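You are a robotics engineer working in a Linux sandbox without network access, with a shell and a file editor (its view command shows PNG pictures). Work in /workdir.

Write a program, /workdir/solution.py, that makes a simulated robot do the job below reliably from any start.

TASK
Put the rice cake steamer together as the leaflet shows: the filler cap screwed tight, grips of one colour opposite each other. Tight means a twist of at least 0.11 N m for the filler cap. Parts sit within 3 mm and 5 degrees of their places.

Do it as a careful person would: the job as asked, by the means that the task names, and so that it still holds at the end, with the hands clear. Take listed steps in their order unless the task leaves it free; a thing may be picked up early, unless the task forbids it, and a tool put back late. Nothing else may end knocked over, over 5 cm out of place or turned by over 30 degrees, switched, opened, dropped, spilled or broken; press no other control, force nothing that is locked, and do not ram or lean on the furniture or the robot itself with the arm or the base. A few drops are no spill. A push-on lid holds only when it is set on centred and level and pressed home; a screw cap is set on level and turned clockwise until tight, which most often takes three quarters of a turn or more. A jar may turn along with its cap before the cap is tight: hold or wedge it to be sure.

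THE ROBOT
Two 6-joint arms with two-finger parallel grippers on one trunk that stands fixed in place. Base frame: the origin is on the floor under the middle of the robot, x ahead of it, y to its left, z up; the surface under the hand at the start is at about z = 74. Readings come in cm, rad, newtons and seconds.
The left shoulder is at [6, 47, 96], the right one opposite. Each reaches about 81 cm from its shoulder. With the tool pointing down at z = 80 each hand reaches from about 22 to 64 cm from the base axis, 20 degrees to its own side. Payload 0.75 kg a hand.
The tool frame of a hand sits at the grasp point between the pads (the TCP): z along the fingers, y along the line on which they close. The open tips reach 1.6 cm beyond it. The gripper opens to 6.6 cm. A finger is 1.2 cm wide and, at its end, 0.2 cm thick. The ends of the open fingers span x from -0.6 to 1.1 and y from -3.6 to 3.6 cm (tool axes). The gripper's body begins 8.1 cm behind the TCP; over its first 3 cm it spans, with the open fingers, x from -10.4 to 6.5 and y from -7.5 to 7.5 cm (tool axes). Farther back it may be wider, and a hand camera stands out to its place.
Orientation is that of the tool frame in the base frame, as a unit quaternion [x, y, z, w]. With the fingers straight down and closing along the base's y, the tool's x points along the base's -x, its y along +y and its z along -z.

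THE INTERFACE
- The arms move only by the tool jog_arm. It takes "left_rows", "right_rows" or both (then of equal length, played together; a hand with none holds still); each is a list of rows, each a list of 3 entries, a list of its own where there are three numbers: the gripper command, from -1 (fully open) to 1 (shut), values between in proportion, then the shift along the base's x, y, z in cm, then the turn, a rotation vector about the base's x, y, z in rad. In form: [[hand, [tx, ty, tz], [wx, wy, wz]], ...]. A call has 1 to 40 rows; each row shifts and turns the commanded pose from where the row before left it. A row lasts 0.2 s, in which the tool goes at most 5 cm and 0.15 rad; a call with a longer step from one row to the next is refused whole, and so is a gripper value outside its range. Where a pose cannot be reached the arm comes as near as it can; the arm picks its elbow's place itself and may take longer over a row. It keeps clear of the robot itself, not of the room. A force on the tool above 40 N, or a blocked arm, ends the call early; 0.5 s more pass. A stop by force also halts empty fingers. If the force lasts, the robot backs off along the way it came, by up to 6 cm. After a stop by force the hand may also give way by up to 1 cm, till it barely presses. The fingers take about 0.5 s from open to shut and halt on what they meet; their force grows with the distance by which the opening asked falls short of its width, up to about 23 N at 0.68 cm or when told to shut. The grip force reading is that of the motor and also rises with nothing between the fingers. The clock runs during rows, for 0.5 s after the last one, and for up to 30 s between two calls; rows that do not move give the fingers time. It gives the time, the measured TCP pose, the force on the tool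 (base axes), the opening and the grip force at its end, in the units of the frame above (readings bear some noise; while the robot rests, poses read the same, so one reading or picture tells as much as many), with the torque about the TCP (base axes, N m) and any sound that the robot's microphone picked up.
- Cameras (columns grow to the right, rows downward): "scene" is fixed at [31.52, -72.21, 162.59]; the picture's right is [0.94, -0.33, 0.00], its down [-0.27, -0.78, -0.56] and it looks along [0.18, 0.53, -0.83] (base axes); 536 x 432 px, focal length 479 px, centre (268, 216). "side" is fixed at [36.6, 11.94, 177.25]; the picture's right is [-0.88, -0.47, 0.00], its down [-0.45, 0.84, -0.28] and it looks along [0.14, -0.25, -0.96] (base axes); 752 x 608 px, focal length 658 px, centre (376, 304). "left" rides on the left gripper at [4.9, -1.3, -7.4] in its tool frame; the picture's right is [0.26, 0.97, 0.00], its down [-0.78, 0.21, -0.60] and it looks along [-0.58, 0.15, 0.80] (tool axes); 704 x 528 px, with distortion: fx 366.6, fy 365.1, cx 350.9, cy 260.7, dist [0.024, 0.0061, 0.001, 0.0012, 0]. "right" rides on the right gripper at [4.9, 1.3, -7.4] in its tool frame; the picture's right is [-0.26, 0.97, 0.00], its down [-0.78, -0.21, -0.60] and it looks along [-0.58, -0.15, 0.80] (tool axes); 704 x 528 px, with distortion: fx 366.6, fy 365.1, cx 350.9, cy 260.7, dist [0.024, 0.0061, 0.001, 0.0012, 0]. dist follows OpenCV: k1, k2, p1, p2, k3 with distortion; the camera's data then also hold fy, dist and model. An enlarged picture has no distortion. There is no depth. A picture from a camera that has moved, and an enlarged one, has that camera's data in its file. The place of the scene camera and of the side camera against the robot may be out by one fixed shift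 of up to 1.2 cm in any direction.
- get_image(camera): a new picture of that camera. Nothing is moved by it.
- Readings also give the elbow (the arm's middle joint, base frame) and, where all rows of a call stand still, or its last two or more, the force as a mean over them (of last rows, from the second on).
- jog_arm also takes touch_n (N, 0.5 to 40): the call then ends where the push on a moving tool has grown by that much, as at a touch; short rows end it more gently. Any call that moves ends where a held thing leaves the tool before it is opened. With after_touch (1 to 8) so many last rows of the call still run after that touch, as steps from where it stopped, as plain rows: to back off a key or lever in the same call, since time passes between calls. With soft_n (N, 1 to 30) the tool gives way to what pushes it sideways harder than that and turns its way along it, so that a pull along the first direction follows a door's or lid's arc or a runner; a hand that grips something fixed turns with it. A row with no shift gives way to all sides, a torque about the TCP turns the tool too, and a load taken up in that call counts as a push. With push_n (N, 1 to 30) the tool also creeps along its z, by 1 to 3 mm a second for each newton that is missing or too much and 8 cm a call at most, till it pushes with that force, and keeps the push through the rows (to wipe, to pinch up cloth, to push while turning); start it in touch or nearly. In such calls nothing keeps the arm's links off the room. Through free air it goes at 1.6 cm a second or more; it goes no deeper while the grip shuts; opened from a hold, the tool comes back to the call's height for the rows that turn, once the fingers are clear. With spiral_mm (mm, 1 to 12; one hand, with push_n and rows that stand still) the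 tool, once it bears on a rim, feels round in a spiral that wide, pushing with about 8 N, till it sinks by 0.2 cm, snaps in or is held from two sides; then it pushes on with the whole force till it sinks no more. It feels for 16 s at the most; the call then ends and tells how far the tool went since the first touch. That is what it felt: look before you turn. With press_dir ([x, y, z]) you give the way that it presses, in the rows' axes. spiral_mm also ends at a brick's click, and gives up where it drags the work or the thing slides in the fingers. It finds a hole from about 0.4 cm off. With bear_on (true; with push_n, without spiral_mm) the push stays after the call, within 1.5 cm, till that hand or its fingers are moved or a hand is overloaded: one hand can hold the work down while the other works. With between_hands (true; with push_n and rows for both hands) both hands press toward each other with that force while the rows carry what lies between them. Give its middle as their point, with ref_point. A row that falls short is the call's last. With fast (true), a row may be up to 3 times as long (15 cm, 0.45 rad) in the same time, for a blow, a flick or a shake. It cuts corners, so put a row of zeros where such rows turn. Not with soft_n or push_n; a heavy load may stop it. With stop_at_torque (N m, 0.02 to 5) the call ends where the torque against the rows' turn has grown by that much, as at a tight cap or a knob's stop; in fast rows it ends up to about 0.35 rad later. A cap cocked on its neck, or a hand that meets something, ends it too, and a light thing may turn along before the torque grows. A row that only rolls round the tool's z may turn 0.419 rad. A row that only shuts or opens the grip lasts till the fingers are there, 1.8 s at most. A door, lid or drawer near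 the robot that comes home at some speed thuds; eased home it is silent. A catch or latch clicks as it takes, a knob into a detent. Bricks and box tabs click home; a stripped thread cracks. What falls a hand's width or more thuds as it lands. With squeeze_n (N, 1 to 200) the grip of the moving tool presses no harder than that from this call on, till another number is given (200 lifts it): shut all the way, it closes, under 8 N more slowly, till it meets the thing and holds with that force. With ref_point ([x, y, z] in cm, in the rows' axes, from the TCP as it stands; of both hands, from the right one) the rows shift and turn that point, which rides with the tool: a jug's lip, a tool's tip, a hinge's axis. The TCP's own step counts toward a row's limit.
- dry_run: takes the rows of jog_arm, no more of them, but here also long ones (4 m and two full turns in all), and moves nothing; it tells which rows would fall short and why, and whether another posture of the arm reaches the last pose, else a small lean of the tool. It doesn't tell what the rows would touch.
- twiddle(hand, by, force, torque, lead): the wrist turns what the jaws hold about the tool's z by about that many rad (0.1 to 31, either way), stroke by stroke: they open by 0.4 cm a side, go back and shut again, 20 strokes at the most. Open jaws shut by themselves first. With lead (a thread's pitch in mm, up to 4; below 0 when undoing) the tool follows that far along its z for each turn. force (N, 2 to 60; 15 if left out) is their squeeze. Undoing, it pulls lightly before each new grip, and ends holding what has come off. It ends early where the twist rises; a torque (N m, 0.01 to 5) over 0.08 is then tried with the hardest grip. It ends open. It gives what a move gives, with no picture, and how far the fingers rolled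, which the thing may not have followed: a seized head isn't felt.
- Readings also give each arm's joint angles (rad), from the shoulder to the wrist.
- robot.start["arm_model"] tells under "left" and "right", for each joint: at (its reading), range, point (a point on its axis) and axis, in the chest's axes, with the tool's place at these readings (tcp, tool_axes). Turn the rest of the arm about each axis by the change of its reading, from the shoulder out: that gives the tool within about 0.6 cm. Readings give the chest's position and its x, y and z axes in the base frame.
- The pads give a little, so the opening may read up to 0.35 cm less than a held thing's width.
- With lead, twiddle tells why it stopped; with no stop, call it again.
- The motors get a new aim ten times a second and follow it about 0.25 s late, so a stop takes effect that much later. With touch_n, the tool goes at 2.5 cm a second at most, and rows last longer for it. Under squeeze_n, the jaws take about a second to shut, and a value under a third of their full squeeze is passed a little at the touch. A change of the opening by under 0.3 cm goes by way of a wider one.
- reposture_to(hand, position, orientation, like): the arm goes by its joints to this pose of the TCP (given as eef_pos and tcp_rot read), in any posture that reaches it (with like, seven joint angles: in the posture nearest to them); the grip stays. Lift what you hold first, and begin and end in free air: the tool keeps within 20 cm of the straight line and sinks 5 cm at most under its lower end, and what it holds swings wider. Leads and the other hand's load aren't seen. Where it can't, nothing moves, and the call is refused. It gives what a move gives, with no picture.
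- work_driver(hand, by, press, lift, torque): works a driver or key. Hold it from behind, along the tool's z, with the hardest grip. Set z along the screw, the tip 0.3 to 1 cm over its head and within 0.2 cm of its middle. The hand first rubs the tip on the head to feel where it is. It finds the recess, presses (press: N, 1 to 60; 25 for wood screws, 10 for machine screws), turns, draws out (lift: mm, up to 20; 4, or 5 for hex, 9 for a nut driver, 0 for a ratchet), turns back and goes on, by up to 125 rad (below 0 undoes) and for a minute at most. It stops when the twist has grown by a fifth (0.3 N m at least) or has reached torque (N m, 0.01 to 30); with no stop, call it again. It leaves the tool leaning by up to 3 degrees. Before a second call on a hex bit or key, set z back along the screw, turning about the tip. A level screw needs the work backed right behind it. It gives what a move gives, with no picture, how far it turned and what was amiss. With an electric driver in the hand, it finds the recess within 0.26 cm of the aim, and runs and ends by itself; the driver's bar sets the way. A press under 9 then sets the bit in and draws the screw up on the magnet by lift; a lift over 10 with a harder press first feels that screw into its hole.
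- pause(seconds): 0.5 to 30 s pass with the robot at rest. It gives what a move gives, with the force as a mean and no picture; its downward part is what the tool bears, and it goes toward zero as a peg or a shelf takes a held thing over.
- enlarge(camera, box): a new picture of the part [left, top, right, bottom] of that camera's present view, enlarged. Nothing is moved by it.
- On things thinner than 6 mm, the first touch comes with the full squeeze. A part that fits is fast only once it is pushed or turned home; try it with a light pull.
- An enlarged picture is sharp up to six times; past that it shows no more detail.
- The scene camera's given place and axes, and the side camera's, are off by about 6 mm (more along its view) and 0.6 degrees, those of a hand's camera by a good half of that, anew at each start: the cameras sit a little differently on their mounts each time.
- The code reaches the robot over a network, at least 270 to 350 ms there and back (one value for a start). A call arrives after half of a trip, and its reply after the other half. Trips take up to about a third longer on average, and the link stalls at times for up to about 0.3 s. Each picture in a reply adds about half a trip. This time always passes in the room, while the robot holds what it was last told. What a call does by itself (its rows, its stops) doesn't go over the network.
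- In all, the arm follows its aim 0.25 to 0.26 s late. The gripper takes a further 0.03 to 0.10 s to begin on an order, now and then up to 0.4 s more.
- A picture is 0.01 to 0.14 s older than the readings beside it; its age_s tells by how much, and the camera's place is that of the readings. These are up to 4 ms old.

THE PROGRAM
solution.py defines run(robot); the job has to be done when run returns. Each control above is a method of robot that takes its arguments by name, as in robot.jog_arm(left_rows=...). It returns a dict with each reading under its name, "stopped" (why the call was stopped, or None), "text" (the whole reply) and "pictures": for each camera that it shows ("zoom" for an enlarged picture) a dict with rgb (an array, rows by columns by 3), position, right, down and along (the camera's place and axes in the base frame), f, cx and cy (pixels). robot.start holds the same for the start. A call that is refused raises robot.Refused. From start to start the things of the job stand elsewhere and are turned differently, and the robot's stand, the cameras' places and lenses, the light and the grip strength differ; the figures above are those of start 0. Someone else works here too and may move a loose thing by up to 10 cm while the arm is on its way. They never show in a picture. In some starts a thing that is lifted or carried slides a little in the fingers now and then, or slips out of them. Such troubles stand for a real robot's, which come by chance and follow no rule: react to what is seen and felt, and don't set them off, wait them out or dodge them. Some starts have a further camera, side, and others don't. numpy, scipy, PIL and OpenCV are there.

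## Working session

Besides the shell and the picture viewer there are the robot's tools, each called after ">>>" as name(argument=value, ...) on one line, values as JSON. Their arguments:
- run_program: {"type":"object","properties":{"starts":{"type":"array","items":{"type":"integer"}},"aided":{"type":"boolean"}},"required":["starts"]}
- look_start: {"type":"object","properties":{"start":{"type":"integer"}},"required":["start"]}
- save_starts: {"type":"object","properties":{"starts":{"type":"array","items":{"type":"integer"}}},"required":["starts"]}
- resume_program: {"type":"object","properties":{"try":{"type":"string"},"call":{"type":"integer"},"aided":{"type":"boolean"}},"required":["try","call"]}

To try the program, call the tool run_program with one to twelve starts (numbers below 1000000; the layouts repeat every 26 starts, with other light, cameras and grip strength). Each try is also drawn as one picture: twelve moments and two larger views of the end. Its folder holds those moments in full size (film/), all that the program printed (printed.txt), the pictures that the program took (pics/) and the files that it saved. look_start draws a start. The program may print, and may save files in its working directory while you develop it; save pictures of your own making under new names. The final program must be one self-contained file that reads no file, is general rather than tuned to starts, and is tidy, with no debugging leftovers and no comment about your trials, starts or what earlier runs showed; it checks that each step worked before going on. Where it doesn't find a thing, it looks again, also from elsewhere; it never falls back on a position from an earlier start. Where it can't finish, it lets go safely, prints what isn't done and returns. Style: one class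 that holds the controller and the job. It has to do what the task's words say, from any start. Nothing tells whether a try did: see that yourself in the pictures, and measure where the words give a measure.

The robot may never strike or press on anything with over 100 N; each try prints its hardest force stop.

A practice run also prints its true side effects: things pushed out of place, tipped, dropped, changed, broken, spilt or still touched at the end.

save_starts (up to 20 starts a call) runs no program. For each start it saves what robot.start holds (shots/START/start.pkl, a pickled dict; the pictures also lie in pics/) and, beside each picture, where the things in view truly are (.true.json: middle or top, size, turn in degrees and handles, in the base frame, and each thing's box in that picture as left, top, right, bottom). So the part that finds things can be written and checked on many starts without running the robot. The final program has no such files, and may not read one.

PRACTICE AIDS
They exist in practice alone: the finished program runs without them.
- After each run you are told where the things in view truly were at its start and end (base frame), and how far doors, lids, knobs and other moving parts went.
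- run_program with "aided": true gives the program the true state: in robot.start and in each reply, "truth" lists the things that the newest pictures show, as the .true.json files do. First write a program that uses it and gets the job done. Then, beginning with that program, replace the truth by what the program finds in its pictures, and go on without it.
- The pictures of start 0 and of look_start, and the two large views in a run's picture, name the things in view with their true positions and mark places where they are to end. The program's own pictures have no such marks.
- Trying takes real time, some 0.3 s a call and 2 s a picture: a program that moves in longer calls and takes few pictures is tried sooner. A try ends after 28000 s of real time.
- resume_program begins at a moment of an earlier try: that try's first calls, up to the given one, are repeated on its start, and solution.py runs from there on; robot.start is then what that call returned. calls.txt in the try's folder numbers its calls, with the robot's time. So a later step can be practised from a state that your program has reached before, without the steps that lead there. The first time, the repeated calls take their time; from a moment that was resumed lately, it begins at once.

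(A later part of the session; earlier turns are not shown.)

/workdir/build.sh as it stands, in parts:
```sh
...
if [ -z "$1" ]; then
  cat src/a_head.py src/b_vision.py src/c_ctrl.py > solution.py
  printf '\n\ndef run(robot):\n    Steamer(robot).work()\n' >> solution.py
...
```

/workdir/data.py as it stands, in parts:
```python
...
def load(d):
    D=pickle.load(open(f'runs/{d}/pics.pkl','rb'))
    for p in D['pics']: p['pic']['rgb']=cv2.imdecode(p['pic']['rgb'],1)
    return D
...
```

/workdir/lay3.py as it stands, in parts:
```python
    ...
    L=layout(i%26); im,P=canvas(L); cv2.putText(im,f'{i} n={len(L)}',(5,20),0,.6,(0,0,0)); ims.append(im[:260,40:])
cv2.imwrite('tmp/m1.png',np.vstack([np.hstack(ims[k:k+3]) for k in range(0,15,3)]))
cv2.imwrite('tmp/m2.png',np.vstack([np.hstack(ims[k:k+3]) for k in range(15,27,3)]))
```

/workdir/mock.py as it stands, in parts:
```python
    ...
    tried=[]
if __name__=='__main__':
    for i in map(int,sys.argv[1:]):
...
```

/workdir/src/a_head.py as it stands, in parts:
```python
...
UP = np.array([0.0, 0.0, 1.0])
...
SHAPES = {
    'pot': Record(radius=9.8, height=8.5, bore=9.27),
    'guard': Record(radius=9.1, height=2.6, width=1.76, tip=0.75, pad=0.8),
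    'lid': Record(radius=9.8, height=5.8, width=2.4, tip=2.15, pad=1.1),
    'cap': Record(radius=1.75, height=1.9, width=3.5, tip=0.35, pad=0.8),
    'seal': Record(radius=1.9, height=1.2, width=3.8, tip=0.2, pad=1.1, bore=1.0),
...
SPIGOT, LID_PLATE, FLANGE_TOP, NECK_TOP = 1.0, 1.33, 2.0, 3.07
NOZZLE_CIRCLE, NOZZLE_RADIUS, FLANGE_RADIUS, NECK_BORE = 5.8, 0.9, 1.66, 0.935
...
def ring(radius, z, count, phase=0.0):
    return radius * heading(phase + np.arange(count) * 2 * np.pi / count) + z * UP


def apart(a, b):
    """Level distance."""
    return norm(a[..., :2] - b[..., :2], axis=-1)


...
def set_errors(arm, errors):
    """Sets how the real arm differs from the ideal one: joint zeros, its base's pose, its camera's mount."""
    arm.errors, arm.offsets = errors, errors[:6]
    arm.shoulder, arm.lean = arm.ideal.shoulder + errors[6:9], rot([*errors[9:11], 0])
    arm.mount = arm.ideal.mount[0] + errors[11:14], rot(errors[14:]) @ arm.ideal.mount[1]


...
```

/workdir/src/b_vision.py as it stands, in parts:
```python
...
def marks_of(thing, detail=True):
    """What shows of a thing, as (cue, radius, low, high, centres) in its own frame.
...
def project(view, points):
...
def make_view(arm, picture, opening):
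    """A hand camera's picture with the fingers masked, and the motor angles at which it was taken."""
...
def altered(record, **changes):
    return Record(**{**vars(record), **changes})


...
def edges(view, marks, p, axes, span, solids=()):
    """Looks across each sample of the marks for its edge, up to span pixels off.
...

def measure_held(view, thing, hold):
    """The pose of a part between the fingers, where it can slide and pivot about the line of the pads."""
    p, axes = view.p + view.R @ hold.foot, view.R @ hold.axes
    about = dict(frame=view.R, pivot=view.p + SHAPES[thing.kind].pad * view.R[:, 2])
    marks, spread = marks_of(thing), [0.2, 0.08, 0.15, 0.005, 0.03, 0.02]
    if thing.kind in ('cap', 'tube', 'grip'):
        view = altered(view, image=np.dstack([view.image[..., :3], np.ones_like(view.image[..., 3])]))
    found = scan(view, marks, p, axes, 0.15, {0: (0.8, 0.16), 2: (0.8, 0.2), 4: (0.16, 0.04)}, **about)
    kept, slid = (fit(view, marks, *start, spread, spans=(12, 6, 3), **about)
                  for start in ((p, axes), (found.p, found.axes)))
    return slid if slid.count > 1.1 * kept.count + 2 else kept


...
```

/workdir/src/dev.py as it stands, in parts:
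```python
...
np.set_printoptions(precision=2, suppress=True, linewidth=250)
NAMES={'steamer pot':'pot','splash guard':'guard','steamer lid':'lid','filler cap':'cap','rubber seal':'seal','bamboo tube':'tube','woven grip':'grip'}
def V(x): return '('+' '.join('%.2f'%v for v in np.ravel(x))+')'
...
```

```bash
cd /workdir && ls runs/013_start10 && grep -v "^[0-9]*    [a-z]" runs/013_start10/log.txt | cut -c1-190 | head -75
```

```text
calls.txt
film
film.png
log.txt
meta.pkl
pics
printed.txt
solution.py
167 SURVEY [ 30.48 -78.96  74.5   50.31] real 338
167 ROUTES ([], [array([ 56.28, -31.16,  74.  ])]) real 420
205   #35 see confirm pot (56.61 -14.55 74.00) chg (-0.07 0.02 0.00) err (-0.09 -0.15 0.05) lean 0.0/0.0 sh 0.82 n 137 sc 0.71 seen 0.62
205 INSTALL right guard (58.72 -40.23 74.00) > (56.69 -14.57 78.60) tilt 20 swing 0 0 effort 6.7
209   #36 see confirm guard (58.72 -40.22 74.00) chg (0.00 0.01 0.00) err (-0.08 -0.12 0.00) lean 0.0/0.0 sh 0.98 n 489 sc 0.90 seen 0.74
212   #37 see confirm guard (58.72 -40.26 74.00) chg (-0.00 -0.03 0.00) err (-0.08 -0.16 0.00) lean 0.0/0.0 sh 0.88 n 386 sc 0.93 seen 0.63
220   steer False from (0.18 -0.13 0.69) to (0.10 0.03 0.14) 4s F [2.2, 0.2, 2.4] 
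220 SETBACK RuntimeError('the fingers missed the guard')
224 SEARCH guard (58.72 -40.26 74.00)
234   found (58.82 -40.16 74.00) (array([ 58.8, -40.1,  74. ]), 0)
238   #41 see confirm pot (56.61 -14.54 74.00) chg (-0.00 0.01 0.00) err (-0.09 -0.14 0.05) lean 0.0/0.0 sh 0.82 n 137 sc 0.69 seen 0.60
238 INSTALL right guard (58.82 -40.16 74.00) > (56.61 -14.55 78.60) tilt 20 swing 0 0 effort 6.7
242   #42 see confirm guard (58.70 -40.24 74.00) chg (-0.11 -0.08 0.00) err (-0.10 -0.14 0.00) lean 0.0/0.0 sh 0.98 n 486 sc 0.90 seen 0.76
246   #43 see confirm guard (58.72 -40.25 74.00) chg (0.01 -0.01 0.00) err (-0.08 -0.15 0.00) lean 0.0/0.0 sh 0.89 n 387 sc 0.93 seen 0.63
251   steer True from (-0.16 0.01 0.69) to (-0.38 0.03 -0.08) 1s F [-6.8, -0.4, 2.0] 
254   #44 held pick guard (58.84 -40.13 76.60) chg (0.08 0.03 0.00) err (-0.07 -0.13 0.00) lean 0.3/0.0 sh 0.81 n 236 
254   open 1.68
260   #45 held enter guard (56.80 -14.62 85.15) chg (-0.00 0.00 0.00) err (-0.10 -0.21 0.05) lean 0.1/0.0 sh 0.82 n 241 
263   #46 held enter guard (56.57 -14.37 84.02) chg (-0.00 -0.00 0.00) err (-0.04 -0.18 0.02) lean 0.5/1.0 sh 0.83 n 242 
269   steer True from (-0.04 0.17 1.27) to (0.02 -0.03 0.05) 6s F [-0.1, 0.2, 1.3] true (56.70 -14.40 82.80) tilt 0.0
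275   steer True from (0.02 -0.03 1.40) to (-0.05 0.04 -0.01) 6s F [1.8, 1.7, 2.8] true (56.70 -14.40 81.40) tilt 1.0
275   #47 held enter guard (56.58 -14.51 81.37) chg (0.00 0.00 -0.00) err (-0.12 -0.12 -0.03) lean 0.5/1.0 sh 0.84 n 245 
275   ENTER guard True
279   steer True from (-0.01 -0.13 0.50) to (-0.05 -0.09 0.04) 2s F [3.9, 0.9, 4.5] true (56.60 -14.40 78.60) tilt 0.0
289   #49 see inspect pot (56.70 -14.55 74.00) chg (0.08 -0.01 0.00) err (-0.00 -0.15 0.05) lean 0.0/0.0 sh 0.72 n 142 sc 0.66 seen 0.73
289   #49 seated inspect guard (56.58 -14.53 78.59) chg (-0.11 0.02 -0.01) err (-0.01 -0.13 -0.01) lean 0.2/0.0 sh 0.90 n 578 sc 0.60 seen 0.82
289 DRAG right (56.70 -14.55 74.00) > (56.28 -31.16 74.00) cost 2.0
294   #50 see drag pot (56.62 -14.61 74.00) chg (-0.07 -0.06 0.00) err (-0.08 -0.21 0.05) lean 0.0/0.0 sh 0.87 n 201 sc 0.74 seen 0.84
312   #51 see drag pot (55.58 -30.49 74.00) chg (-0.70 0.66 0.00) err (-0.12 -0.09 0.05) lean 0.0/0.0 sh 0.89 n 207 sc 0.80 seen 0.84
312 HOP left lid (56.22 8.15 74.00) > (53.48 0.04 74.00) tilt 28 swing 0 0 effort 6.1
319   #52 see confirm lid (56.24 8.10 74.00) chg (0.01 -0.05 0.00) err (-0.16 -0.10 0.00) lean 0.0/0.0 sh 0.71 n 124 sc 0.74 seen 0.68
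322   #53 see confirm lid (56.28 8.09 74.00) chg (0.04 -0.01 0.00) err (-0.12 -0.11 0.00) lean 0.0/0.0 sh 0.49 n 75 sc 0.73 seen 0.68
322 SETBACK RuntimeError('the lid is not where it was')
327 SEARCH lid (56.24 8.10 74.00)
337   found (56.34 8.20 74.00) (array([56.4,  8.2, 74. ]), 0)
337 HOP left lid (56.34 8.20 74.00) > (53.48 0.04 74.00) tilt 28 swing 0 0 effort 6.1
341   #57 see confirm lid (56.23 8.10 74.00) chg (-0.11 -0.10 0.00) err (-0.17 -0.10 0.00) lean 0.0/0.0 sh 0.75 n 133 sc 0.77 seen 0.72
344   #58 see confirm lid (56.29 8.05 74.00) chg (0.06 -0.06 0.00) err (-0.11 -0.15 0.00) lean 0.0/0.0 sh 0.46 n 70 sc 0.73 seen 0.68
344 SETBACK RuntimeError('the lid is not where it was')
348 SEARCH lid (56.23 8.10 74.00)
358   found (56.33 8.20 74.00) (array([56.4,  8.2, 74. ]), 0)
358 HOP left lid (56.33 8.20 74.00) > (53.48 0.04 74.00) tilt 28 swing 0 0 effort 6.1
362   #62 see confirm lid (56.20 8.11 74.00) chg (-0.13 -0.09 0.00) err (-0.20 -0.09 0.00) lean 0.0/0.0 sh 0.76 n 132 sc 0.76 seen 0.68
365   #63 see confirm lid (56.33 8.08 74.00) chg (0.13 -0.03 0.00) err (-0.07 -0.12 0.00) lean 0.0/0.0 sh 0.42 n 65 sc 0.73 seen 0.68
365 SETBACK RuntimeError('the lid is not where it was')
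369 SEARCH lid (56.20 8.11 74.00)
379   found (56.30 8.21 74.00) (array([56.4,  8.2, 74. ]), 0)
379 HOP left lid (56.30 8.21 74.00) > (53.48 0.04 74.00) tilt 28 swing 0 0 effort 6.1
383   #67 see confirm lid (56.21 8.10 74.00) chg (-0.09 -0.11 0.00) err (-0.19 -0.10 0.00) lean 0.0/0.0 sh 0.74 n 128 sc 0.77 seen 0.68
386   #68 see confirm lid (56.29 8.05 74.00) chg (0.09 -0.05 0.00) err (-0.11 -0.15 0.00) lean 0.0/0.0 sh 0.47 n 71 sc 0.72 seen 0.68
386 SETBACK RuntimeError('the lid is not where it was')
390 SEARCH lid (56.21 8.10 74.00)
400   found (56.31 8.20 74.00) (array([56.4,  8.2, 74. ]), 0)
400 HOP left lid (56.31 8.20 74.00) > (53.48 0.04 74.00) tilt 28 swing 0 0 effort 6.1
404   #72 see confirm lid (56.23 8.12 74.00) chg (-0.08 -0.08 0.00) err (-0.17 -0.08 0.00) lean 0.0/0.0 sh 0.74 n 130 sc 0.74 seen 0.72
407   #73 see confirm lid (56.32 8.05 74.00) chg (0.09 -0.07 0.00) err (-0.08 -0.15 0.00) lean 0.0/0.0 sh 0.43 n 64 sc 0.73 seen 0.68
407 SETBACK RuntimeError('the lid is not where it was')
412 SEARCH lid (56.23 8.12 74.00)
422   found (56.33 8.22 74.00) (array([56.4,  8.2, 74. ]), 0)
422 HOP left lid (56.33 8.22 74.00) > (53.48 0.04 74.00) tilt 28 swing 0 0 effort 6.1
426   #77 see confirm lid (56.26 8.09 74.00) chg (-0.07 -0.13 0.00) err (-0.14 -0.11 0.00) lean 0.0/0.0 sh 0.65 n 110 sc 0.77 seen 0.68
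429   #78 see confirm lid (56.30 8.05 74.00) chg (0.04 -0.04 0.00) err (-0.10 -0.15 0.00) lean 0.0/0.0 sh 0.46 n 69 sc 0.73 seen 0.68
429 SETBACK RuntimeError('the lid is not where it was')
434 SEARCH lid (56.26 8.09 74.00)
444   found (56.36 8.19 74.00) (array([56.4,  8.2, 74. ]), 0)
444 HOP left lid (56.36 8.19 74.00) > (53.48 0.04 74.00) tilt 28 swing 0 0 effort 6.1
448   #82 see confirm lid (56.21 8.11 74.00) chg (-0.15 -0.08 0.00) err (-0.19 -0.09 0.00) lean 0.0/0.0 sh 0.76 n 134 sc 0.74 seen 0.72
451   #83 see confirm lid (56.30 8.03 74.00) chg (0.10 -0.08 0.00) err (-0.10 -0.17 0.00) lean 0.0/0.0 sh 0.41 n 63 sc 0.72 seen 0.68
451 SETBACK RuntimeError('the lid is not where it was')
455 SEARCH lid (56.21 8.11 74.00)
465   found (56.31 8.21 74.00) (array([56.4,  8.2, 74. ]), 0)
465 HOP left lid (56.31 8.21 74.00) > (53.48 0.04 74.00) tilt 28 swing 0 0 effort 6.1
469   #87 see confirm lid (56.24 8.10 74.00) chg (-0.06 -0.11 0.00) err (-0.16 -0.10 0.00) lean 0.0/0.0 sh 0.73 n 132 sc 0.74 seen 0.74
472   #88 see confirm lid (56.21 8.08 74.00) chg (-0.04 -0.02 0.00) err (-0.19 -0.12 0.00) lean 0.0/0.0 sh 0.42 n 63 sc 0.73 seen 0.68
472 SETBACK RuntimeError('the lid is not where it was')
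```

```bash
cd /workdir && ls runs/013_start10/pics | head -8; ls runs/013_start10/pics | wc -l; cat > rv.py <<'EOF'
exec(open('src/a_head.py').read()+open('src/b_vision.py').read())
import pickle,glob,sys,time
np.set_printoptions(precision=2,suppress=True,linewidth=220)
NAMES={'steamer pot':'pot','splash guard':'guard','steamer lid':'lid','filler cap':'cap','rubber seal':'seal','bamboo tube':'tube','woven grip':'grip'}
class Run:
    def __init__(s,d):
        s.d=d; s.D=pickle.load(open(f'runs/{d}/meta.pkl','rb')); s.meta=s.D['meta']
        s.files=sorted((f for f in glob.glob(f'runs/{d}/pics/*.png') if not f.split('/')[-1].startswith('000_') and f.endswith(('left.png','right.png'))),key=lambda f:int(f.split('/')[-1].split('_')[0]))
        assert len(s.files)>=len(s.meta),(len(s.files),len(s.meta))
    def view(s,n):
        m=s.meta[n-1]; ideal=Record(**s.D['ideal'][m['hand']]); arm=altered(ideal,ideal=ideal,name=m['hand'],balance=m['balance']); set_errors(arm,m['errors'])
        rgb=cv2.imread(s.files[n-1])[...,::-1].copy(); v=make_view(arm,dict(m['pic'],rgb=rgb),m['opening']); v.rgb=rgb; v.truth=m['truth']; v.calls=m['calls']; return v
    def calls(s,name=None,kind=None):
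        for n,m in enumerate(s.meta,1):
            for c in m['calls']:
                if (not name or c[0]==name) and (not kind or c[2].kind in kind.split()): yield n,c
def true_of(truth,kind,p):
    base={'nozzle':'lid','neck':'lid'}.get(kind,kind)
    c=[t for t in truth if NAMES.get(t['name'])==base]
    if not c: return np.full(3,np.nan),np.nan
    h=UP*SHAPES[base].height/2; t=min(c,key=lambda t:norm(np.array(t['centre'])-h-p)); f=np.array(t['centre'])-h
    if kind=='neck': f=f+LID_PLATE*UP
    if kind=='nozzle':
        N=f+ring(NOZZLE_CIRCLE,LID_PLATE,4,np.radians(t['yaw']+45)); f=N[apart(N,p).argmin()]
    return f,t['tilt']
def overlay(v,thing,pose,solids=(),scale=1):
    im=np.clip(v.rgb*np.float32(v.arm.balance)*(150/np.percentile(v.rgb,70)),0,255).astype(np.uint8); im=cv2.resize(im,None,fx=scale,fy=scale,interpolation=cv2.INTER_CUBIC)
    point,normal,pixel,hit=edges(v,marks_of(thing),pose.p,pose.axes,2,solids); at=project(v,pose.p+point@pose.axes.T); good=hit&(abs(((at-pixel)*normal).sum(1))<1.2)
    for u,g in zip(at,good): cv2.circle(im,tuple(np.round((u+.5)*scale-.5).astype(int)),1,(0,255,0) if g else (255,0,0),-1)
    return im[...,::-1]
def redo(v,c):
    name,who,thing,a,k=c
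    pose=globals()[name](v,thing,*a,**k); return pose,(a[1] if name!='measure_held' else ())
def sheet(ims,cols=2,out='tmp/m1.png'):
    while len(ims)%cols: ims.append(0*ims[0])
    cv2.imwrite(out,np.vstack([np.hstack(ims[k:k+cols]) for k in range(0,len(ims),cols)]))
if __name__=='__main__':
    ims=[]
    for a in sys.argv[1:]:
        if '_' in a: R=Run(a); continue
        v=R.view(int(a))
        if v.calls:
            c=v.calls[-1]; pose,S=redo(v,c); im=overlay(v,c[2],pose,S).copy(); print(a,c[0],c[1],c[2].kind,pose.p,round(pose.share,2))
        else: im=v.rgb[...,::-1].copy()
        cv2.putText(im,f'{R.d} #{a}',(5,15),0,.5,(0,255,255)); ims.append(im)
    sheet(ims)
EOF
grep -v "^[0-9]*    [a-z]" runs/013_start10/log.txt | cut -c1-200 | awk '$1>700' | grep -v "see confirm\|SEARCH\|found\|not where" | head -70
```

```text
000_left.json
000_left.png
000_right.json
000_right.png
000_scene.json
000_scene.png
000_side.json
000_side.png
568
723 INSTALL right lid (54.36 -0.56 74.00) > (55.59 -30.49 81.50) tilt 28 swing 0 0 effort 6.2
749 INSTALL right lid (54.36 -0.58 74.00) > (55.58 -30.46 81.50) tilt 28 swing 0 0 effort 6.2
760   steer True from (-0.06 -0.23 0.12) to (0.02 -0.17 -0.16) 1s F [-10.3, -9.4, 1.7] 
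763   #150 held pick lid (55.15 -0.06 76.38) chg (0.47 0.55 0.11) err (-0.20 -0.19 0.08) lean 1.1/1.0 sh 0.44 n 30 
763   open 2.25
770   #151 held enter lid (56.24 -30.18 85.53) chg (0.94 0.35 0.03) err (0.06 -0.12 0.03) lean 1.7/0.0 sh 0.37 n 25 
774   #152 held enter lid (56.24 -30.09 83.81) chg (0.91 0.30 0.01) err (0.09 -0.07 0.00) lean 1.1/0.0 sh 0.31 n 20 
774   ENTER lid False
778   #153 held enter lid (56.25 -30.29 85.51) chg (0.82 0.31 0.12) err (-0.02 -0.11 0.11) lean 1.3/0.0 sh 0.30 n 20 
782   #154 held enter lid (56.53 -30.04 83.84) chg (0.88 0.32 0.08) err (0.06 -0.14 0.04) lean 1.3/0.0 sh 0.27 n 18 
782   ENTER lid False
784 SETBACK RuntimeError('the lid does not go in')
790   #155 held put_down lid (58.24 -55.93 76.82) chg (0.94 -0.15 0.01) err (0.12 -0.11 -0.08) lean 0.7/1.0 sh 0.52 n 34 
794   steer True from (-0.02 0.07 0.46) to (-0.07 0.01 0.02) 2s F [2.2, -0.3, 1.7] true (57.30 -55.70 74.00) tilt 0.0
803 INSTALL right lid (57.24 -55.89 74.00) > (55.60 -30.47 81.50) tilt 0 swing 48 0 effort 4.9
828 INSTALL right lid (57.36 -55.78 74.00) > (55.61 -30.50 81.50) tilt 0 swing 48 0 effort 4.9
840   steer True from (0.06 -0.05 0.56) to (-0.11 -0.00 -0.09) 3s F [0.4, -0.4, 2.9] 
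843   #166 held pick lid (57.15 -55.84 76.20) chg (-0.03 0.01 -0.06) err (0.05 -0.15 -0.10) lean 0.1/0.0 sh 0.68 n 52 
843   open 2.37
849   #167 held enter lid (55.54 -30.61 85.46) chg (-0.01 0.01 -0.00) err (-0.05 -0.20 0.06) lean 0.2/0.0 sh 0.76 n 58 
853   #168 held enter lid (55.56 -30.48 83.86) chg (0.00 0.01 0.00) err (-0.03 -0.18 -0.04) lean 0.1/0.0 sh 0.73 n 54 
862   steer True from (-0.05 0.04 1.11) to (0.01 0.03 -0.50) 10s F [-12.0, -3.2, -1.8] true (55.70 -30.30 82.20) tilt 1.0
866   steer True from (0.01 0.03 0.75) to (0.06 0.05 -0.02) 4s F [7.8, 2.8, 9.4] true (55.70 -30.30 81.50) tilt 0.0
866   #169 held enter lid (55.68 -30.47 81.49) chg (0.00 0.01 0.00) err (-0.02 -0.18 -0.01) lean 0.2/0.0 sh 0.74 n 56 
866   ENTER lid True
877   #171 see inspect pot (55.69 -30.44 74.00) chg (0.07 0.06 0.00) err (-0.01 -0.14 0.05) lean 0.0/0.0 sh 0.77 n 48 sc 0.88 seen 0.24
877   #171 seated inspect lid (55.54 -30.43 81.84) chg (-0.07 0.07 0.34) err (-0.12 -0.33 0.34) lean 2.2/0.0 sh 0.30 n 68 sc 0.60 seen 0.85
882   #172 see inspect pot (56.25 -30.34 74.00) chg (0.63 0.16 0.00) err (0.55 -0.04 0.05) lean 0.0/0.0 sh 0.49 n 33 sc 0.81 seen 0.32
882   #172 seated inspect lid (55.67 -30.38 81.49) chg (0.05 0.12 -0.01) err (-0.03 -0.19 -0.01) lean 0.2/0.0 sh 0.80 n 183 sc 0.72 seen 0.88
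882   #172 see inspect lid (55.66 -30.39 81.50) chg (0.04 0.11 0.00) err (-0.04 -0.19 0.00) lean 0.0/0.0 sh 0.78 n 178 sc 0.72 seen 0.88
882 INSTALL right cap (33.73 -1.94 74.00) > (55.66 -30.39 84.10) tilt 0 swing 0 0 effort 4.1
904 INSTALL right cap (33.98 -1.89 74.00) > (55.66 -30.39 84.10) tilt 0 swing 0 0 effort 4.1
916   steer True from (-0.03 -0.06 0.43) to (-0.07 -0.09 -0.02) 3s F [-2.9, -3.7, 2.8] 
919   #180 held pick cap (34.24 -1.62 76.85) chg (0.06 0.09 -0.29) err (0.03 -0.12 -0.30) lean 0.4/1.0 sh 0.51 n 30 
919   open 3.31
928   #181 held sight_guide cap (54.54 -27.22 86.84) chg (0.00 0.00 0.02) err (-0.17 -0.01 -0.31) lean 0.9/0.0 sh 0.51 n 30 
928   #181 see sight_guide neck (55.65 -30.27 82.83) chg (-0.01 0.12 0.00) err (-0.05 -0.07 0.00) lean 0.0/0.0 sh 1.00 n 29 sc 1.00 seen 1.00
933   #182 held enter cap (55.71 -30.26 86.13) chg (0.04 -0.04 0.10) err (0.02 -0.08 -0.13) lean 6.5/1.0 sh 0.58 n 34 
933   ENTER cap False
937   #183 held sight_guide cap (54.32 -27.17 86.62) chg (-0.07 0.03 -0.08) err (-0.07 -0.07 -0.23) lean 0.5/5.0 sh 0.51 n 30 
937   #183 see sight_guide neck (55.67 -30.29 82.83) chg (0.01 0.10 0.00) err (-0.03 -0.09 0.00) lean 0.0/0.0 sh 1.00 n 29 sc 0.99 seen 1.00
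942   #184 held enter cap (55.47 -30.37 85.05) chg (0.01 -0.01 0.01) err (-0.01 -0.06 -0.20) lean 1.3/4.0 sh 0.47 n 28 
948   steer True from (-0.21 -0.08 0.23) to (0.06 -0.01 -0.21) 6s F [2.8, 0.6, 1.1] true (55.90 -30.10 84.85) tilt 4.0
952   steer False from (0.06 -0.01 0.51) to (0.03 0.05 0.15) 4s F [1.4, -0.1, 7.8] true (55.90 -30.10 84.55) tilt 3.0
952   ENTER cap False
956   #185 held sight_guide cap (54.26 -27.12 86.68) chg (-0.04 0.01 -0.01) err (-0.11 -0.02 -0.27) lean 1.3/3.0 sh 0.54 n 32 
956   #185 see sight_guide neck (55.68 -30.31 82.83) chg (0.02 0.08 0.00) err (-0.12 -0.11 0.00) lean 0.0/0.0 sh 1.00 n 29 sc 1.00 seen 1.00
961   #186 held enter cap (55.72 -30.17 85.96) chg (0.01 -0.00 0.01) err (-0.08 -0.08 -0.29) lean 0.7/4.0 sh 0.53 n 31 
969   steer True from (0.03 0.14 1.14) to (0.17 0.10 -0.29) 8s F [-3.3, -1.4, -1.1] true (56.00 -30.00 84.75) tilt 4.0
972   steer True from (0.17 0.10 0.43) to (-0.07 -0.13 -0.19) 3s F [5.7, 0.7, 6.3] true (55.70 -30.20 84.25) tilt 0.0
972   #187 held enter cap (55.63 -30.25 84.00) chg (-0.10 0.02 0.05) err (-0.04 -0.06 -0.25) lean 2.3/0.0 sh 0.51 n 30 
972   ENTER cap True
981   jog right {'push_n': 10.0, 'stop_at_torque': 0.18} STOP None [] roll -0.71 z 85.63 F [-7.6, -3.6, 11.0] T [-0.07, 0.33, 0.05] open 3.33 (array([ 55.9 , -30.2 ,  84.15]), 0)
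981     time_s: 981.3 | left_eef_pos: [33.8, 42.95, 104.07] | left_tcp_rot: [0.061, 0.998, 0.016, 0.016] | left_contact_force: [-0.2, -0.2, 0.0] | left_torque: [0.0, 0.03, -0.01] | left_opening: 6.6 |
990   jog right {'push_n': 10.0, 'stop_at_torque': 0.18} STOP stopped in row 31 (right hand): the torque grew by the amount asked; the commanded pose is now the measured one [] roll 0.75 z 84.76 F [0.
990     time_s: 989.8 | left_eef_pos: [33.8, 42.95, 104.07] | left_tcp_rot: [0.061, 0.998, 0.016, 0.016] | left_contact_force: [0.1, 0.2, -0.5] | left_torque: [0.01, -0.04, -0.01] | left_opening: 6.6 
998   #189 see inspect lid (55.73 -30.52 81.50) chg (0.07 -0.13 0.00) err (-0.07 -0.22 0.00) lean 0.0/0.0 sh 0.87 n 142 sc 0.93 seen 0.81
998   #189 seated inspect cap (55.72 -30.51 83.85) chg (-0.01 0.01 -0.25) err (-0.08 -0.21 -0.30) lean 0.0/0.0 sh 0.95 n 56 
998 INSTALL right seal (34.69 -20.75 74.00) > (58.54 -25.44 82.83) tilt 10 swing 0 12 effort 7.0
1009   steer True from (-0.04 -0.22 0.74) to (-0.21 -0.21 0.04) 1s F [-1.0, -1.4, 2.8] 
1012   #192 held pick seal (34.88 -20.49 76.54) chg (0.06 0.03 -0.15) err (-0.03 -0.20 -0.16) lean 1.0/0.0 sh 0.85 n 41 
1012   open 3.66
1018   #193 held sight_guide seal (59.80 -24.70 89.64) chg (0.02 0.01 -0.04) err (0.10 -0.10 -0.26) lean 0.1/1.0 sh 1.00 n 48 
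1018   #193 see sight_guide nozzle (58.57 -25.41 82.83) chg (0.03 0.03 0.00) err (-0.04 -0.18 0.00) lean 0.0/0.0 sh 0.95 n 21 sc 1.00 seen 1.00
1022   #194 held enter seal (58.65 -25.60 88.57) chg (0.01 0.00 0.00) err (0.05 -0.10 -0.23) lean 0.0/1.0 sh 0.94 n 45 
1032   steer True from (0.08 -0.19 1.02) to (-0.03 0.00 -0.59) 9s F [-10.7, -2.8, -1.0] true (58.50 -25.30 87.20) tilt 1.0
1036   steer True from (-0.03 0.00 0.76) to (0.08 -0.02 -0.25) 4s F [4.8, 1.2, 2.5] true (58.60 -25.30 86.10) tilt 1.0
1036   #195 held enter seal (58.67 -25.45 85.90) chg (-0.01 -0.00 -0.00) err (0.08 -0.14 -0.20) lean 0.5/1.0 sh 0.81 n 39 
1036   ENTER seal True
1041   steer True from (0.11 0.19 0.59) to (-0.09 0.16 -0.08) 1s F [4.5, 2.4, 5.4] true (58.60 -25.20 82.90) tilt 1.0
```

```bash
cd /workdir && python rv.py 013_start10 53 152 171 182 187 189
```

```text
53 measure confirm lid [56.28  8.09 74.  ] 0.49
152 measure_held enter lid [ 56.24 -30.09  83.81] 0.31
171 measure_seated inspect lid [ 55.54 -30.43  81.84] 0.3
182 measure_held enter cap [ 55.71 -30.26  86.13] 0.58
187 measure_held enter cap [ 55.63 -30.25  84.  ] 0.51
189 measure_seated inspect cap [ 55.72 -30.51  83.85] 0.95
```

View /workdir/tmp/m1.png

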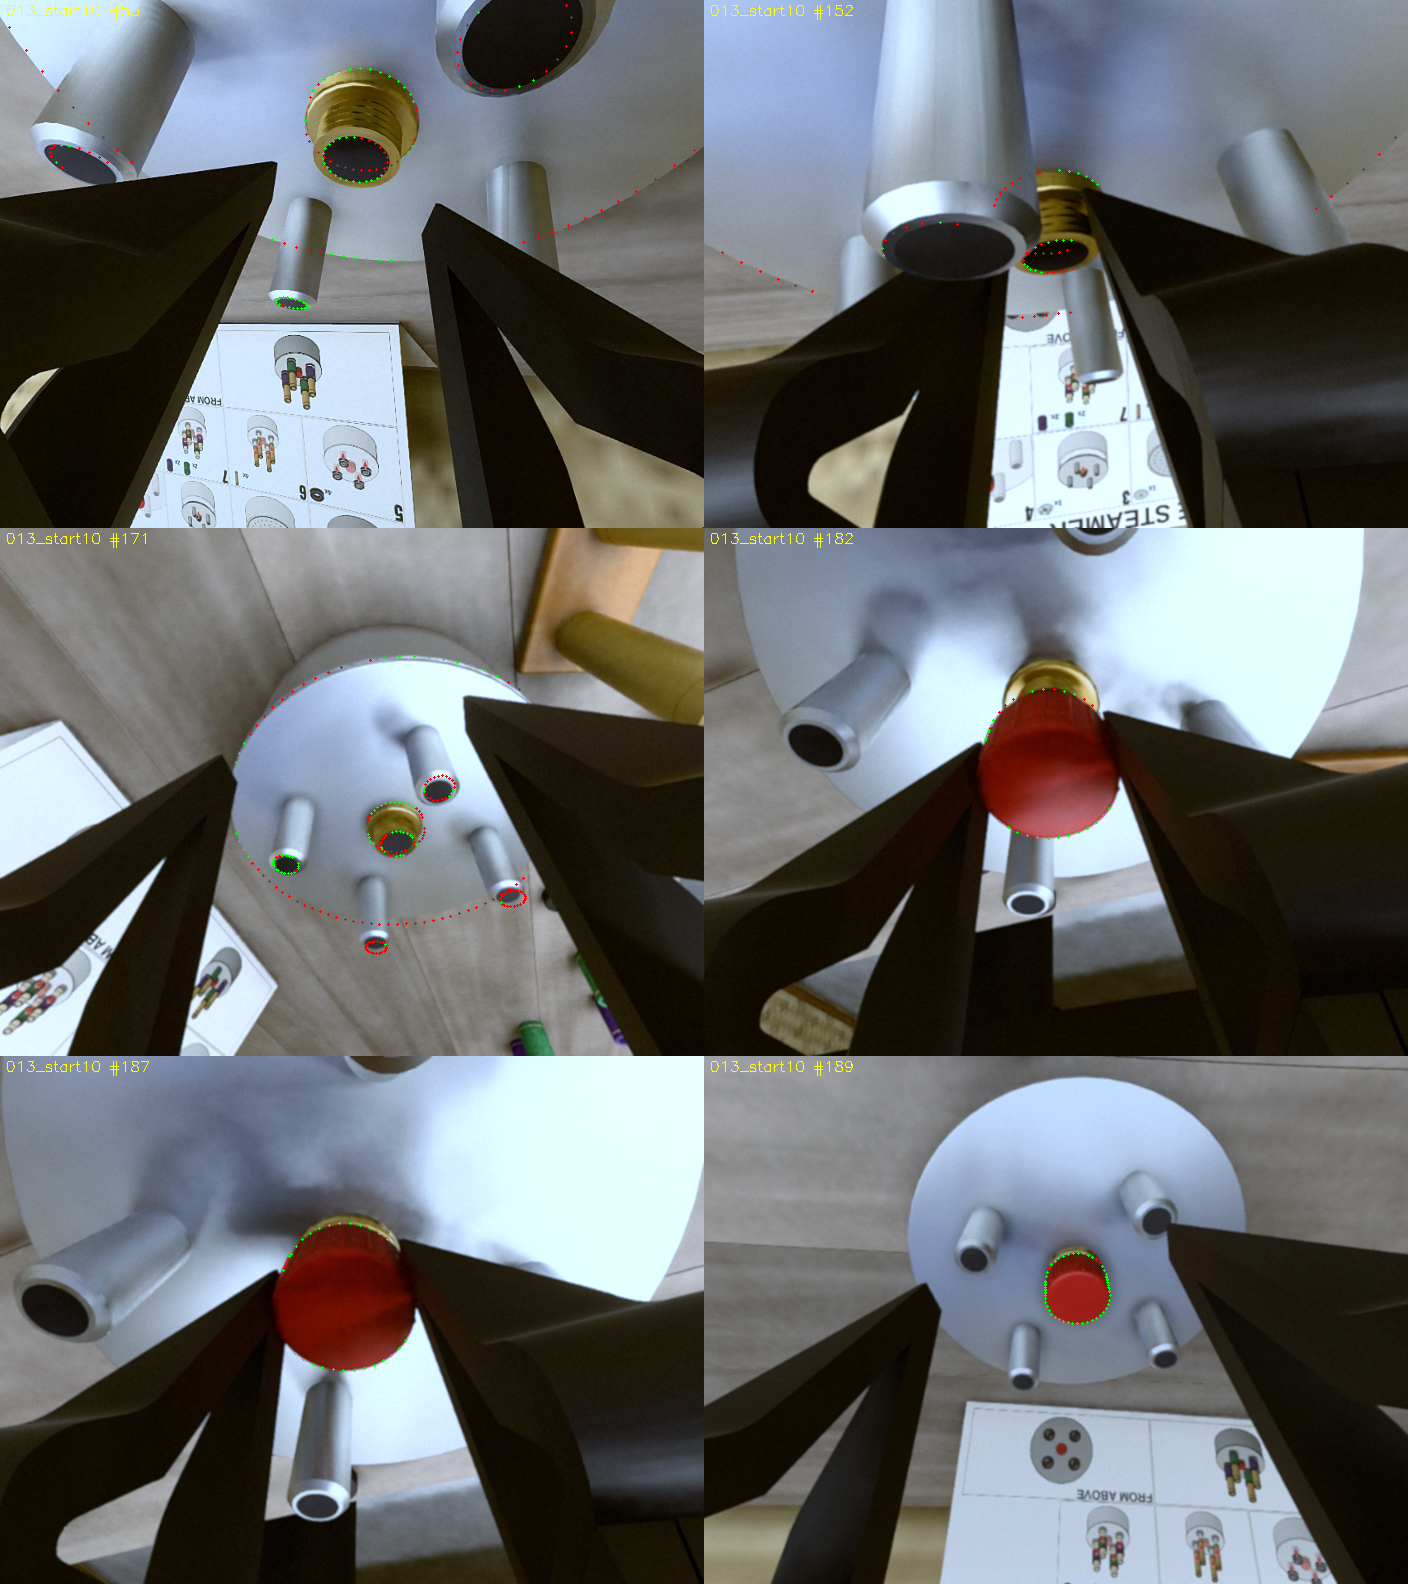

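```bash
cd /workdir && f(){ grep -v "^[0-9]*    [a-z]" runs/$1/log.txt | cut -c1-175 | grep -v "SEARCH\|found\|not where\|time_s"; }; f 013_start6 | awk '$1>200' | grep -v "see confirm pot\|drag\|DRAG" | head -64; echo; f 013_start3 | grep -B6 -A3 "missed\|left the" | cut -c1-330
```

```text
219 INSTALL right guard (58.13 -30.27 74.00) > (54.51 -9.06 78.60) tilt 20 swing 0 0 effort 6.7
222   #38 see confirm guard (58.10 -30.26 74.00) chg (-0.03 0.01 0.00) err (-0.10 -0.06 0.00) lean 0.0/0.0 sh 0.98 n 486 sc 0.98 seen 0.74
226   #39 see confirm guard (58.12 -30.28 74.00) chg (0.02 -0.02 0.00) err (-0.08 -0.08 0.00) lean 0.0/0.0 sh 0.84 n 345 sc 0.98 seen 0.61
230   steer True from (-0.07 -0.12 0.70) to (-0.21 -0.07 0.06) 1s F [-2.3, -0.7, 3.4] 
234   #40 held pick guard (58.16 -30.02 76.36) chg (0.01 0.09 0.08) err (-0.13 -0.02 0.06) lean 0.5/1.0 sh 0.71 n 202 
234   open 1.68
239   #41 held enter guard (54.56 -9.15 85.61) chg (-0.01 -0.00 0.01) err (-0.15 0.05 0.01) lean 0.3/0.0 sh 0.68 n 194 
242   #42 held enter guard (54.55 -9.09 83.98) chg (0.00 0.00 -0.00) err (-0.15 0.01 0.08) lean 0.1/0.0 sh 0.70 n 200 
250   steer True from (0.07 -0.00 1.23) to (0.01 -0.05 -0.46) 8s F [-8.1, -6.5, 0.3] true (54.70 -9.10 82.30) tilt 1.0
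253   steer False from (0.01 -0.05 0.89) to (0.12 0.12 0.54) 3s F [-0.1, 0.6, 1.8] true (54.80 -9.00 81.90) tilt 0.0
253   ENTER guard False
257   #43 held enter guard (54.57 -9.06 85.47) chg (-0.01 0.00 0.00) err (-0.12 0.04 0.07) lean 0.3/0.0 sh 0.69 n 198 
260   #44 held enter guard (54.55 -9.16 83.86) chg (0.00 0.00 -0.00) err (-0.15 0.04 0.06) lean 0.2/0.0 sh 0.70 n 200 
268   steer True from (0.06 -0.08 1.11) to (0.08 0.07 -0.36) 8s F [4.1, 2.5, 1.2] true (54.80 -9.00 82.40) tilt 0.0
272   steer False from (0.08 0.07 0.99) to (0.05 0.01 0.21) 4s F [2.0, 1.4, 2.4] true (54.80 -9.10 81.60) tilt 0.0
272   ENTER guard False
275 SETBACK RuntimeError('the guard does not go in')
280   #45 held put_down guard (57.57 -34.29 76.73) chg (-0.00 0.01 -0.00) err (-0.12 0.01 0.13) lean 0.3/0.0 sh 0.69 n 199 
288   steer True from (-0.09 0.17 0.56) to (0.12 -0.00 0.08) 5s F [-4.7, 0.2, 7.3] true (57.70 -34.00 74.00) tilt 0.0
292   #46 see confirm guard (57.76 -34.12 74.00) chg (0.33 -0.11 0.00) err (-0.14 -0.02 0.00) lean 0.0/0.0 sh 0.88 n 424 sc 0.94 seen 0.69
297 INSTALL right guard (57.76 -34.12 74.00) > (54.49 -9.09 78.60) tilt 20 swing 0 0 effort 6.7
301   #48 see confirm guard (57.77 -34.12 74.00) chg (0.00 -0.00 0.00) err (-0.13 -0.02 0.00) lean 0.0/0.0 sh 0.95 n 471 sc 0.97 seen 0.76
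304   #49 see confirm guard (57.76 -34.11 74.00) chg (-0.01 0.01 0.00) err (-0.14 -0.01 0.00) lean 0.0/0.0 sh 0.81 n 325 sc 0.97 seen 0.61
310   steer True from (0.07 -0.09 0.87) to (-0.16 0.03 -0.11) 3s F [-1.7, -0.3, 2.7] 
313   #50 held pick guard (57.57 -34.04 76.32) chg (-0.08 0.06 0.06) err (-0.12 -0.04 0.12) lean 0.6/1.0 sh 0.69 n 194 
313   open 1.68
319   #51 held enter guard (54.55 -9.06 85.30) chg (-0.01 -0.00 0.01) err (-0.15 0.04 0.00) lean 0.1/0.0 sh 0.67 n 187 
322   #52 held enter guard (54.62 -8.97 83.81) chg (0.00 0.00 -0.00) err (-0.17 0.02 0.01) lean 0.3/0.0 sh 0.68 n 190 
333   steer True from (0.09 0.06 1.06) to (-0.00 0.05 -0.61) 10s F [-10.3, -8.9, -0.4] true (54.80 -9.00 82.10) tilt 0.0
337   steer True from (-0.00 0.05 0.74) to (-0.03 -0.04 -0.48) 4s F [7.5, 5.6, 1.1] true (54.70 -9.10 80.90) tilt 0.0
337   #53 held enter guard (54.57 -9.07 80.89) chg (0.00 0.01 -0.01) err (-0.13 0.02 -0.01) lean 0.5/0.0 sh 0.68 n 191 
337   ENTER guard True
343   steer True from (0.03 -0.02 0.80) to (0.10 0.04 0.08) 4s F [8.8, 8.5, 9.2] true (54.90 -9.00 78.60) tilt 0.0
351   #55 see inspect pot (54.75 -9.10 74.00) chg (0.21 -0.07 0.00) err (-0.15 -0.00 0.05) lean 0.0/0.0 sh 0.90 n 180 sc 0.90 seen 0.67
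351   #55 seated inspect guard (54.70 -9.16 78.63) chg (-0.05 -0.06 0.03) err (-0.10 0.04 0.03) lean 0.2/0.0 sh 0.92 n 584 sc 0.64 seen 0.76
375 HOP left lid (61.34 23.10 74.00) > (55.43 -0.01 74.00) tilt 28 swing -12 0 effort 6.8
381   #58 see confirm lid (61.38 23.07 74.00) chg (0.04 -0.03 0.00) err (-0.12 -0.03 0.00) lean 0.0/0.0 sh 0.81 n 147 sc 0.81 seen 0.74
384   #59 see confirm lid (61.39 23.06 74.00) chg (0.01 -0.01 0.00) err (-0.11 -0.04 0.00) lean 0.0/0.0 sh 0.65 n 100 sc 0.75 seen 0.70
388   steer True from (-0.09 0.05 0.62) to (-0.25 0.07 -0.13) 1s F [-3.0, 0.8, 3.3] 
391   #60 held pick lid (61.36 22.86 76.21) chg (0.10 -0.09 0.01) err (-0.14 0.06 0.11) lean 0.0/0.0 sh 0.49 n 38 
391   open 2.37
396   #61 held put_down lid (55.18 -0.02 76.46) chg (0.01 -0.03 -0.02) err (-0.11 -0.02 0.06) lean 0.2/0.0 sh 0.63 n 51 
402   steer True from (0.31 0.11 0.84) to (0.10 0.01 -0.00) 3s F [8.8, -7.6, 5.6] true (55.60 0.00 74.00) tilt 0.0
407   #62 see confirm lid (55.49 -0.05 74.00) chg (0.06 -0.04 0.00) err (-0.11 -0.05 0.00) lean 0.0/0.0 sh 0.87 n 149 sc 0.83 seen 0.68
410 INSTALL right lid (55.49 -0.05 74.00) > (53.41 -38.56 81.50) tilt 28 swing 0 0 effort 7.2
420   #64 see confirm lid (55.40 0.01 74.00) chg (-0.09 0.06 0.00) err (-0.20 0.01 0.00) lean 0.0/0.0 sh 0.78 n 138 sc 0.73 seen 0.69
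423   #65 see confirm lid (55.41 0.03 74.00) chg (0.01 0.02 0.00) err (-0.19 0.03 0.00) lean 0.0/0.0 sh 0.46 n 64 sc 0.73 seen 0.68
445 INSTALL right lid (55.50 -0.24 74.00) > (53.46 -38.55 81.50) tilt 28 swing 0 0 effort 7.1
453   #70 see confirm lid (55.41 0.03 74.00) chg (-0.09 0.27 0.00) err (-0.19 0.03 0.00) lean 0.0/0.0 sh 0.78 n 146 sc 0.74 seen 0.79
456   #71 see confirm lid (55.43 0.01 74.00) chg (0.01 -0.02 0.00) err (-0.17 0.01 0.00) lean 0.0/0.0 sh 0.45 n 62 sc 0.73 seen 0.68
479 INSTALL right lid (55.51 -0.22 74.00) > (53.49 -38.58 81.50) tilt 28 swing 0 0 effort 7.1
487   #76 see confirm lid (55.43 0.01 74.00) chg (-0.08 0.24 0.00) err (-0.17 0.01 0.00) lean 0.0/0.0 sh 0.79 n 146 sc 0.71 seen 0.74
490   #77 see confirm lid (55.45 0.03 74.00) chg (0.02 0.01 0.00) err (-0.15 0.03 0.00) lean 0.0/0.0 sh 0.67 n 90 sc 0.73 seen 0.68
494   steer True from (-0.07 -0.15 0.60) to (-0.21 -0.25 -0.30) 1s F [-11.7, -13.3, 2.4] 
497   #78 held pick lid (55.82 0.40 75.94) chg (0.49 0.56 0.02) err (-0.10 -0.02 0.04) lean 0.6/1.0 sh 0.71 n 62 
497   open 2.22
500   jog right {} STOP stopped in row 8 (right hand): the force on the tool passed its limit at 40 N (the readings are from after the stop); the commanded pose is now the mea
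500 SETBACK RuntimeError('the right arm was stopped: stopped in row 8 (right hand): the force on the tool passed its limit at 40 N (the readings are from after the stop); the 
502   jog right {} STOP stopped in row 4 (right hand): the force on the tool passed its limit at 40 N (the readings are from after the stop); the commanded pose is now the mea
502 SETBACK RuntimeError('the lid has left the fingers')
519 INSTALL right lid (54.23 -3.11 74.00) > (53.46 -38.58 81.50) tilt 28 swing 0 0 effort 6.2
523   #83 see confirm lid (54.28 -3.31 74.00) chg (0.05 -0.20 0.00) err (-0.12 -0.01 0.00) lean 0.0/0.0 sh 0.79 n 139 sc 0.74 seen 0.69
526   #84 see confirm lid (54.30 -3.28 74.00) chg (0.03 0.03 0.00) err (-0.10 0.02 0.00) lean 0.0/0.0 sh 0.54 n 77 sc 0.71 seen 0.71
530   steer True from (-0.22 -0.14 0.15) to (-0.06 -0.19 -0.12) 1s F [-10.6, -9.6, 2.2] 

395   steer True from (0.30 0.08 0.40) to (0.30 0.08 -0.16) 3s F [6.1, 3.7, 7.6] true (46.80 -22.00 74.05) tilt 1.0
401   #62 see confirm cap (46.67 -22.07 74.00) chg (0.09 0.01 0.00) err (-0.13 -0.07 0.05) lean 0.0/0.0 sh 0.71 n 42 sc 1.00 seen 1.00
401 HOP left lid (65.37 39.34 74.00) > (45.83 -6.83 74.00) tilt 28 swing 36 0 effort 6.9
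410   #63 see confirm lid (65.42 39.40 74.00) chg (0.05 0.06 0.00) err (0.02 0.00 0.00) lean 0.0/0.0 sh 0.60 n 112 sc 0.54 seen 0.79
413   #64 see confirm lid (65.43 39.44 74.00) chg (0.01 0.04 0.00) err (0.03 0.04 0.00) lean 0.0/0.0 sh 0.51 n 78 sc 0.55 seen 0.70
422   steer True from (0.24 -0.06 1.11) to (-0.09 0.12 -0.18) 6s F [-1.2, 0.0, 2.9] 
423 SETBACK RuntimeError('the fingers missed the lid')
438 HOP left lid (67.28 40.24 74.00) > (45.83 -6.83 74.00) tilt 28 swing 36 0 effort 6.9
443   #68 see confirm lid (67.38 40.39 74.00) chg (0.10 0.15 0.00) err (0.08 0.09 0.00) lean 0.0/0.0 sh 0.55 n 103 sc 0.54 seen 0.79
446   #69 see confirm lid (67.42 40.42 74.00) chg (0.04 0.03 0.00) err (0.12 0.12 0.00) lean 0.0/0.0 sh 0.38 n 60 sc 0.53 seen 0.71
--
700   #113 held enter cap (55.18 -36.72 84.04) chg (0.01 -0.00 -0.02) err (-0.01 0.08 -0.21) lean 0.8/0.0 sh 0.49 n 29 
700   ENTER cap True
710   jog right {'push_n': 10.0, 'stop_at_torque': 0.18} STOP None [] roll -0.73 z 85.87 F [-8.7, -1.9, 12.6] T [-0.15, -0.08, 0.08] open 3.34 (array([ 55.7 , -36.7 ,  84.15])
719   jog right {'push_n': 10.0, 'stop_at_torque': 0.18} STOP None [] roll 1.24 z 85.72 F [-4.1, 1.2, 10.1] T [-0.14, 0.02, 0.06] open 3.37 (array([ 55.8 , -36.6 ,  84.05]), 0
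726   jog right {'push_n': 10.0, 'stop_at_torque': 0.18} STOP None [] roll 2.81 z 85.51 F [6.0, 1.5, 10.5] T [-0.37, -0.04, 0.02] open 3.3 (array([ 55.8 , -36.6 ,  84.05]), 0)
736   jog right {'push_n': 10.0, 'stop_at_torque': 0.18} STOP stopped in row 12 (right hand): the torque grew by the amount asked; the commanded pose is now the measured one [
736 SETBACK RuntimeError('the cap has left the fingers')
840 SETBACK LookupError('the cap is nowhere to be seen')
847 END real 1466
```

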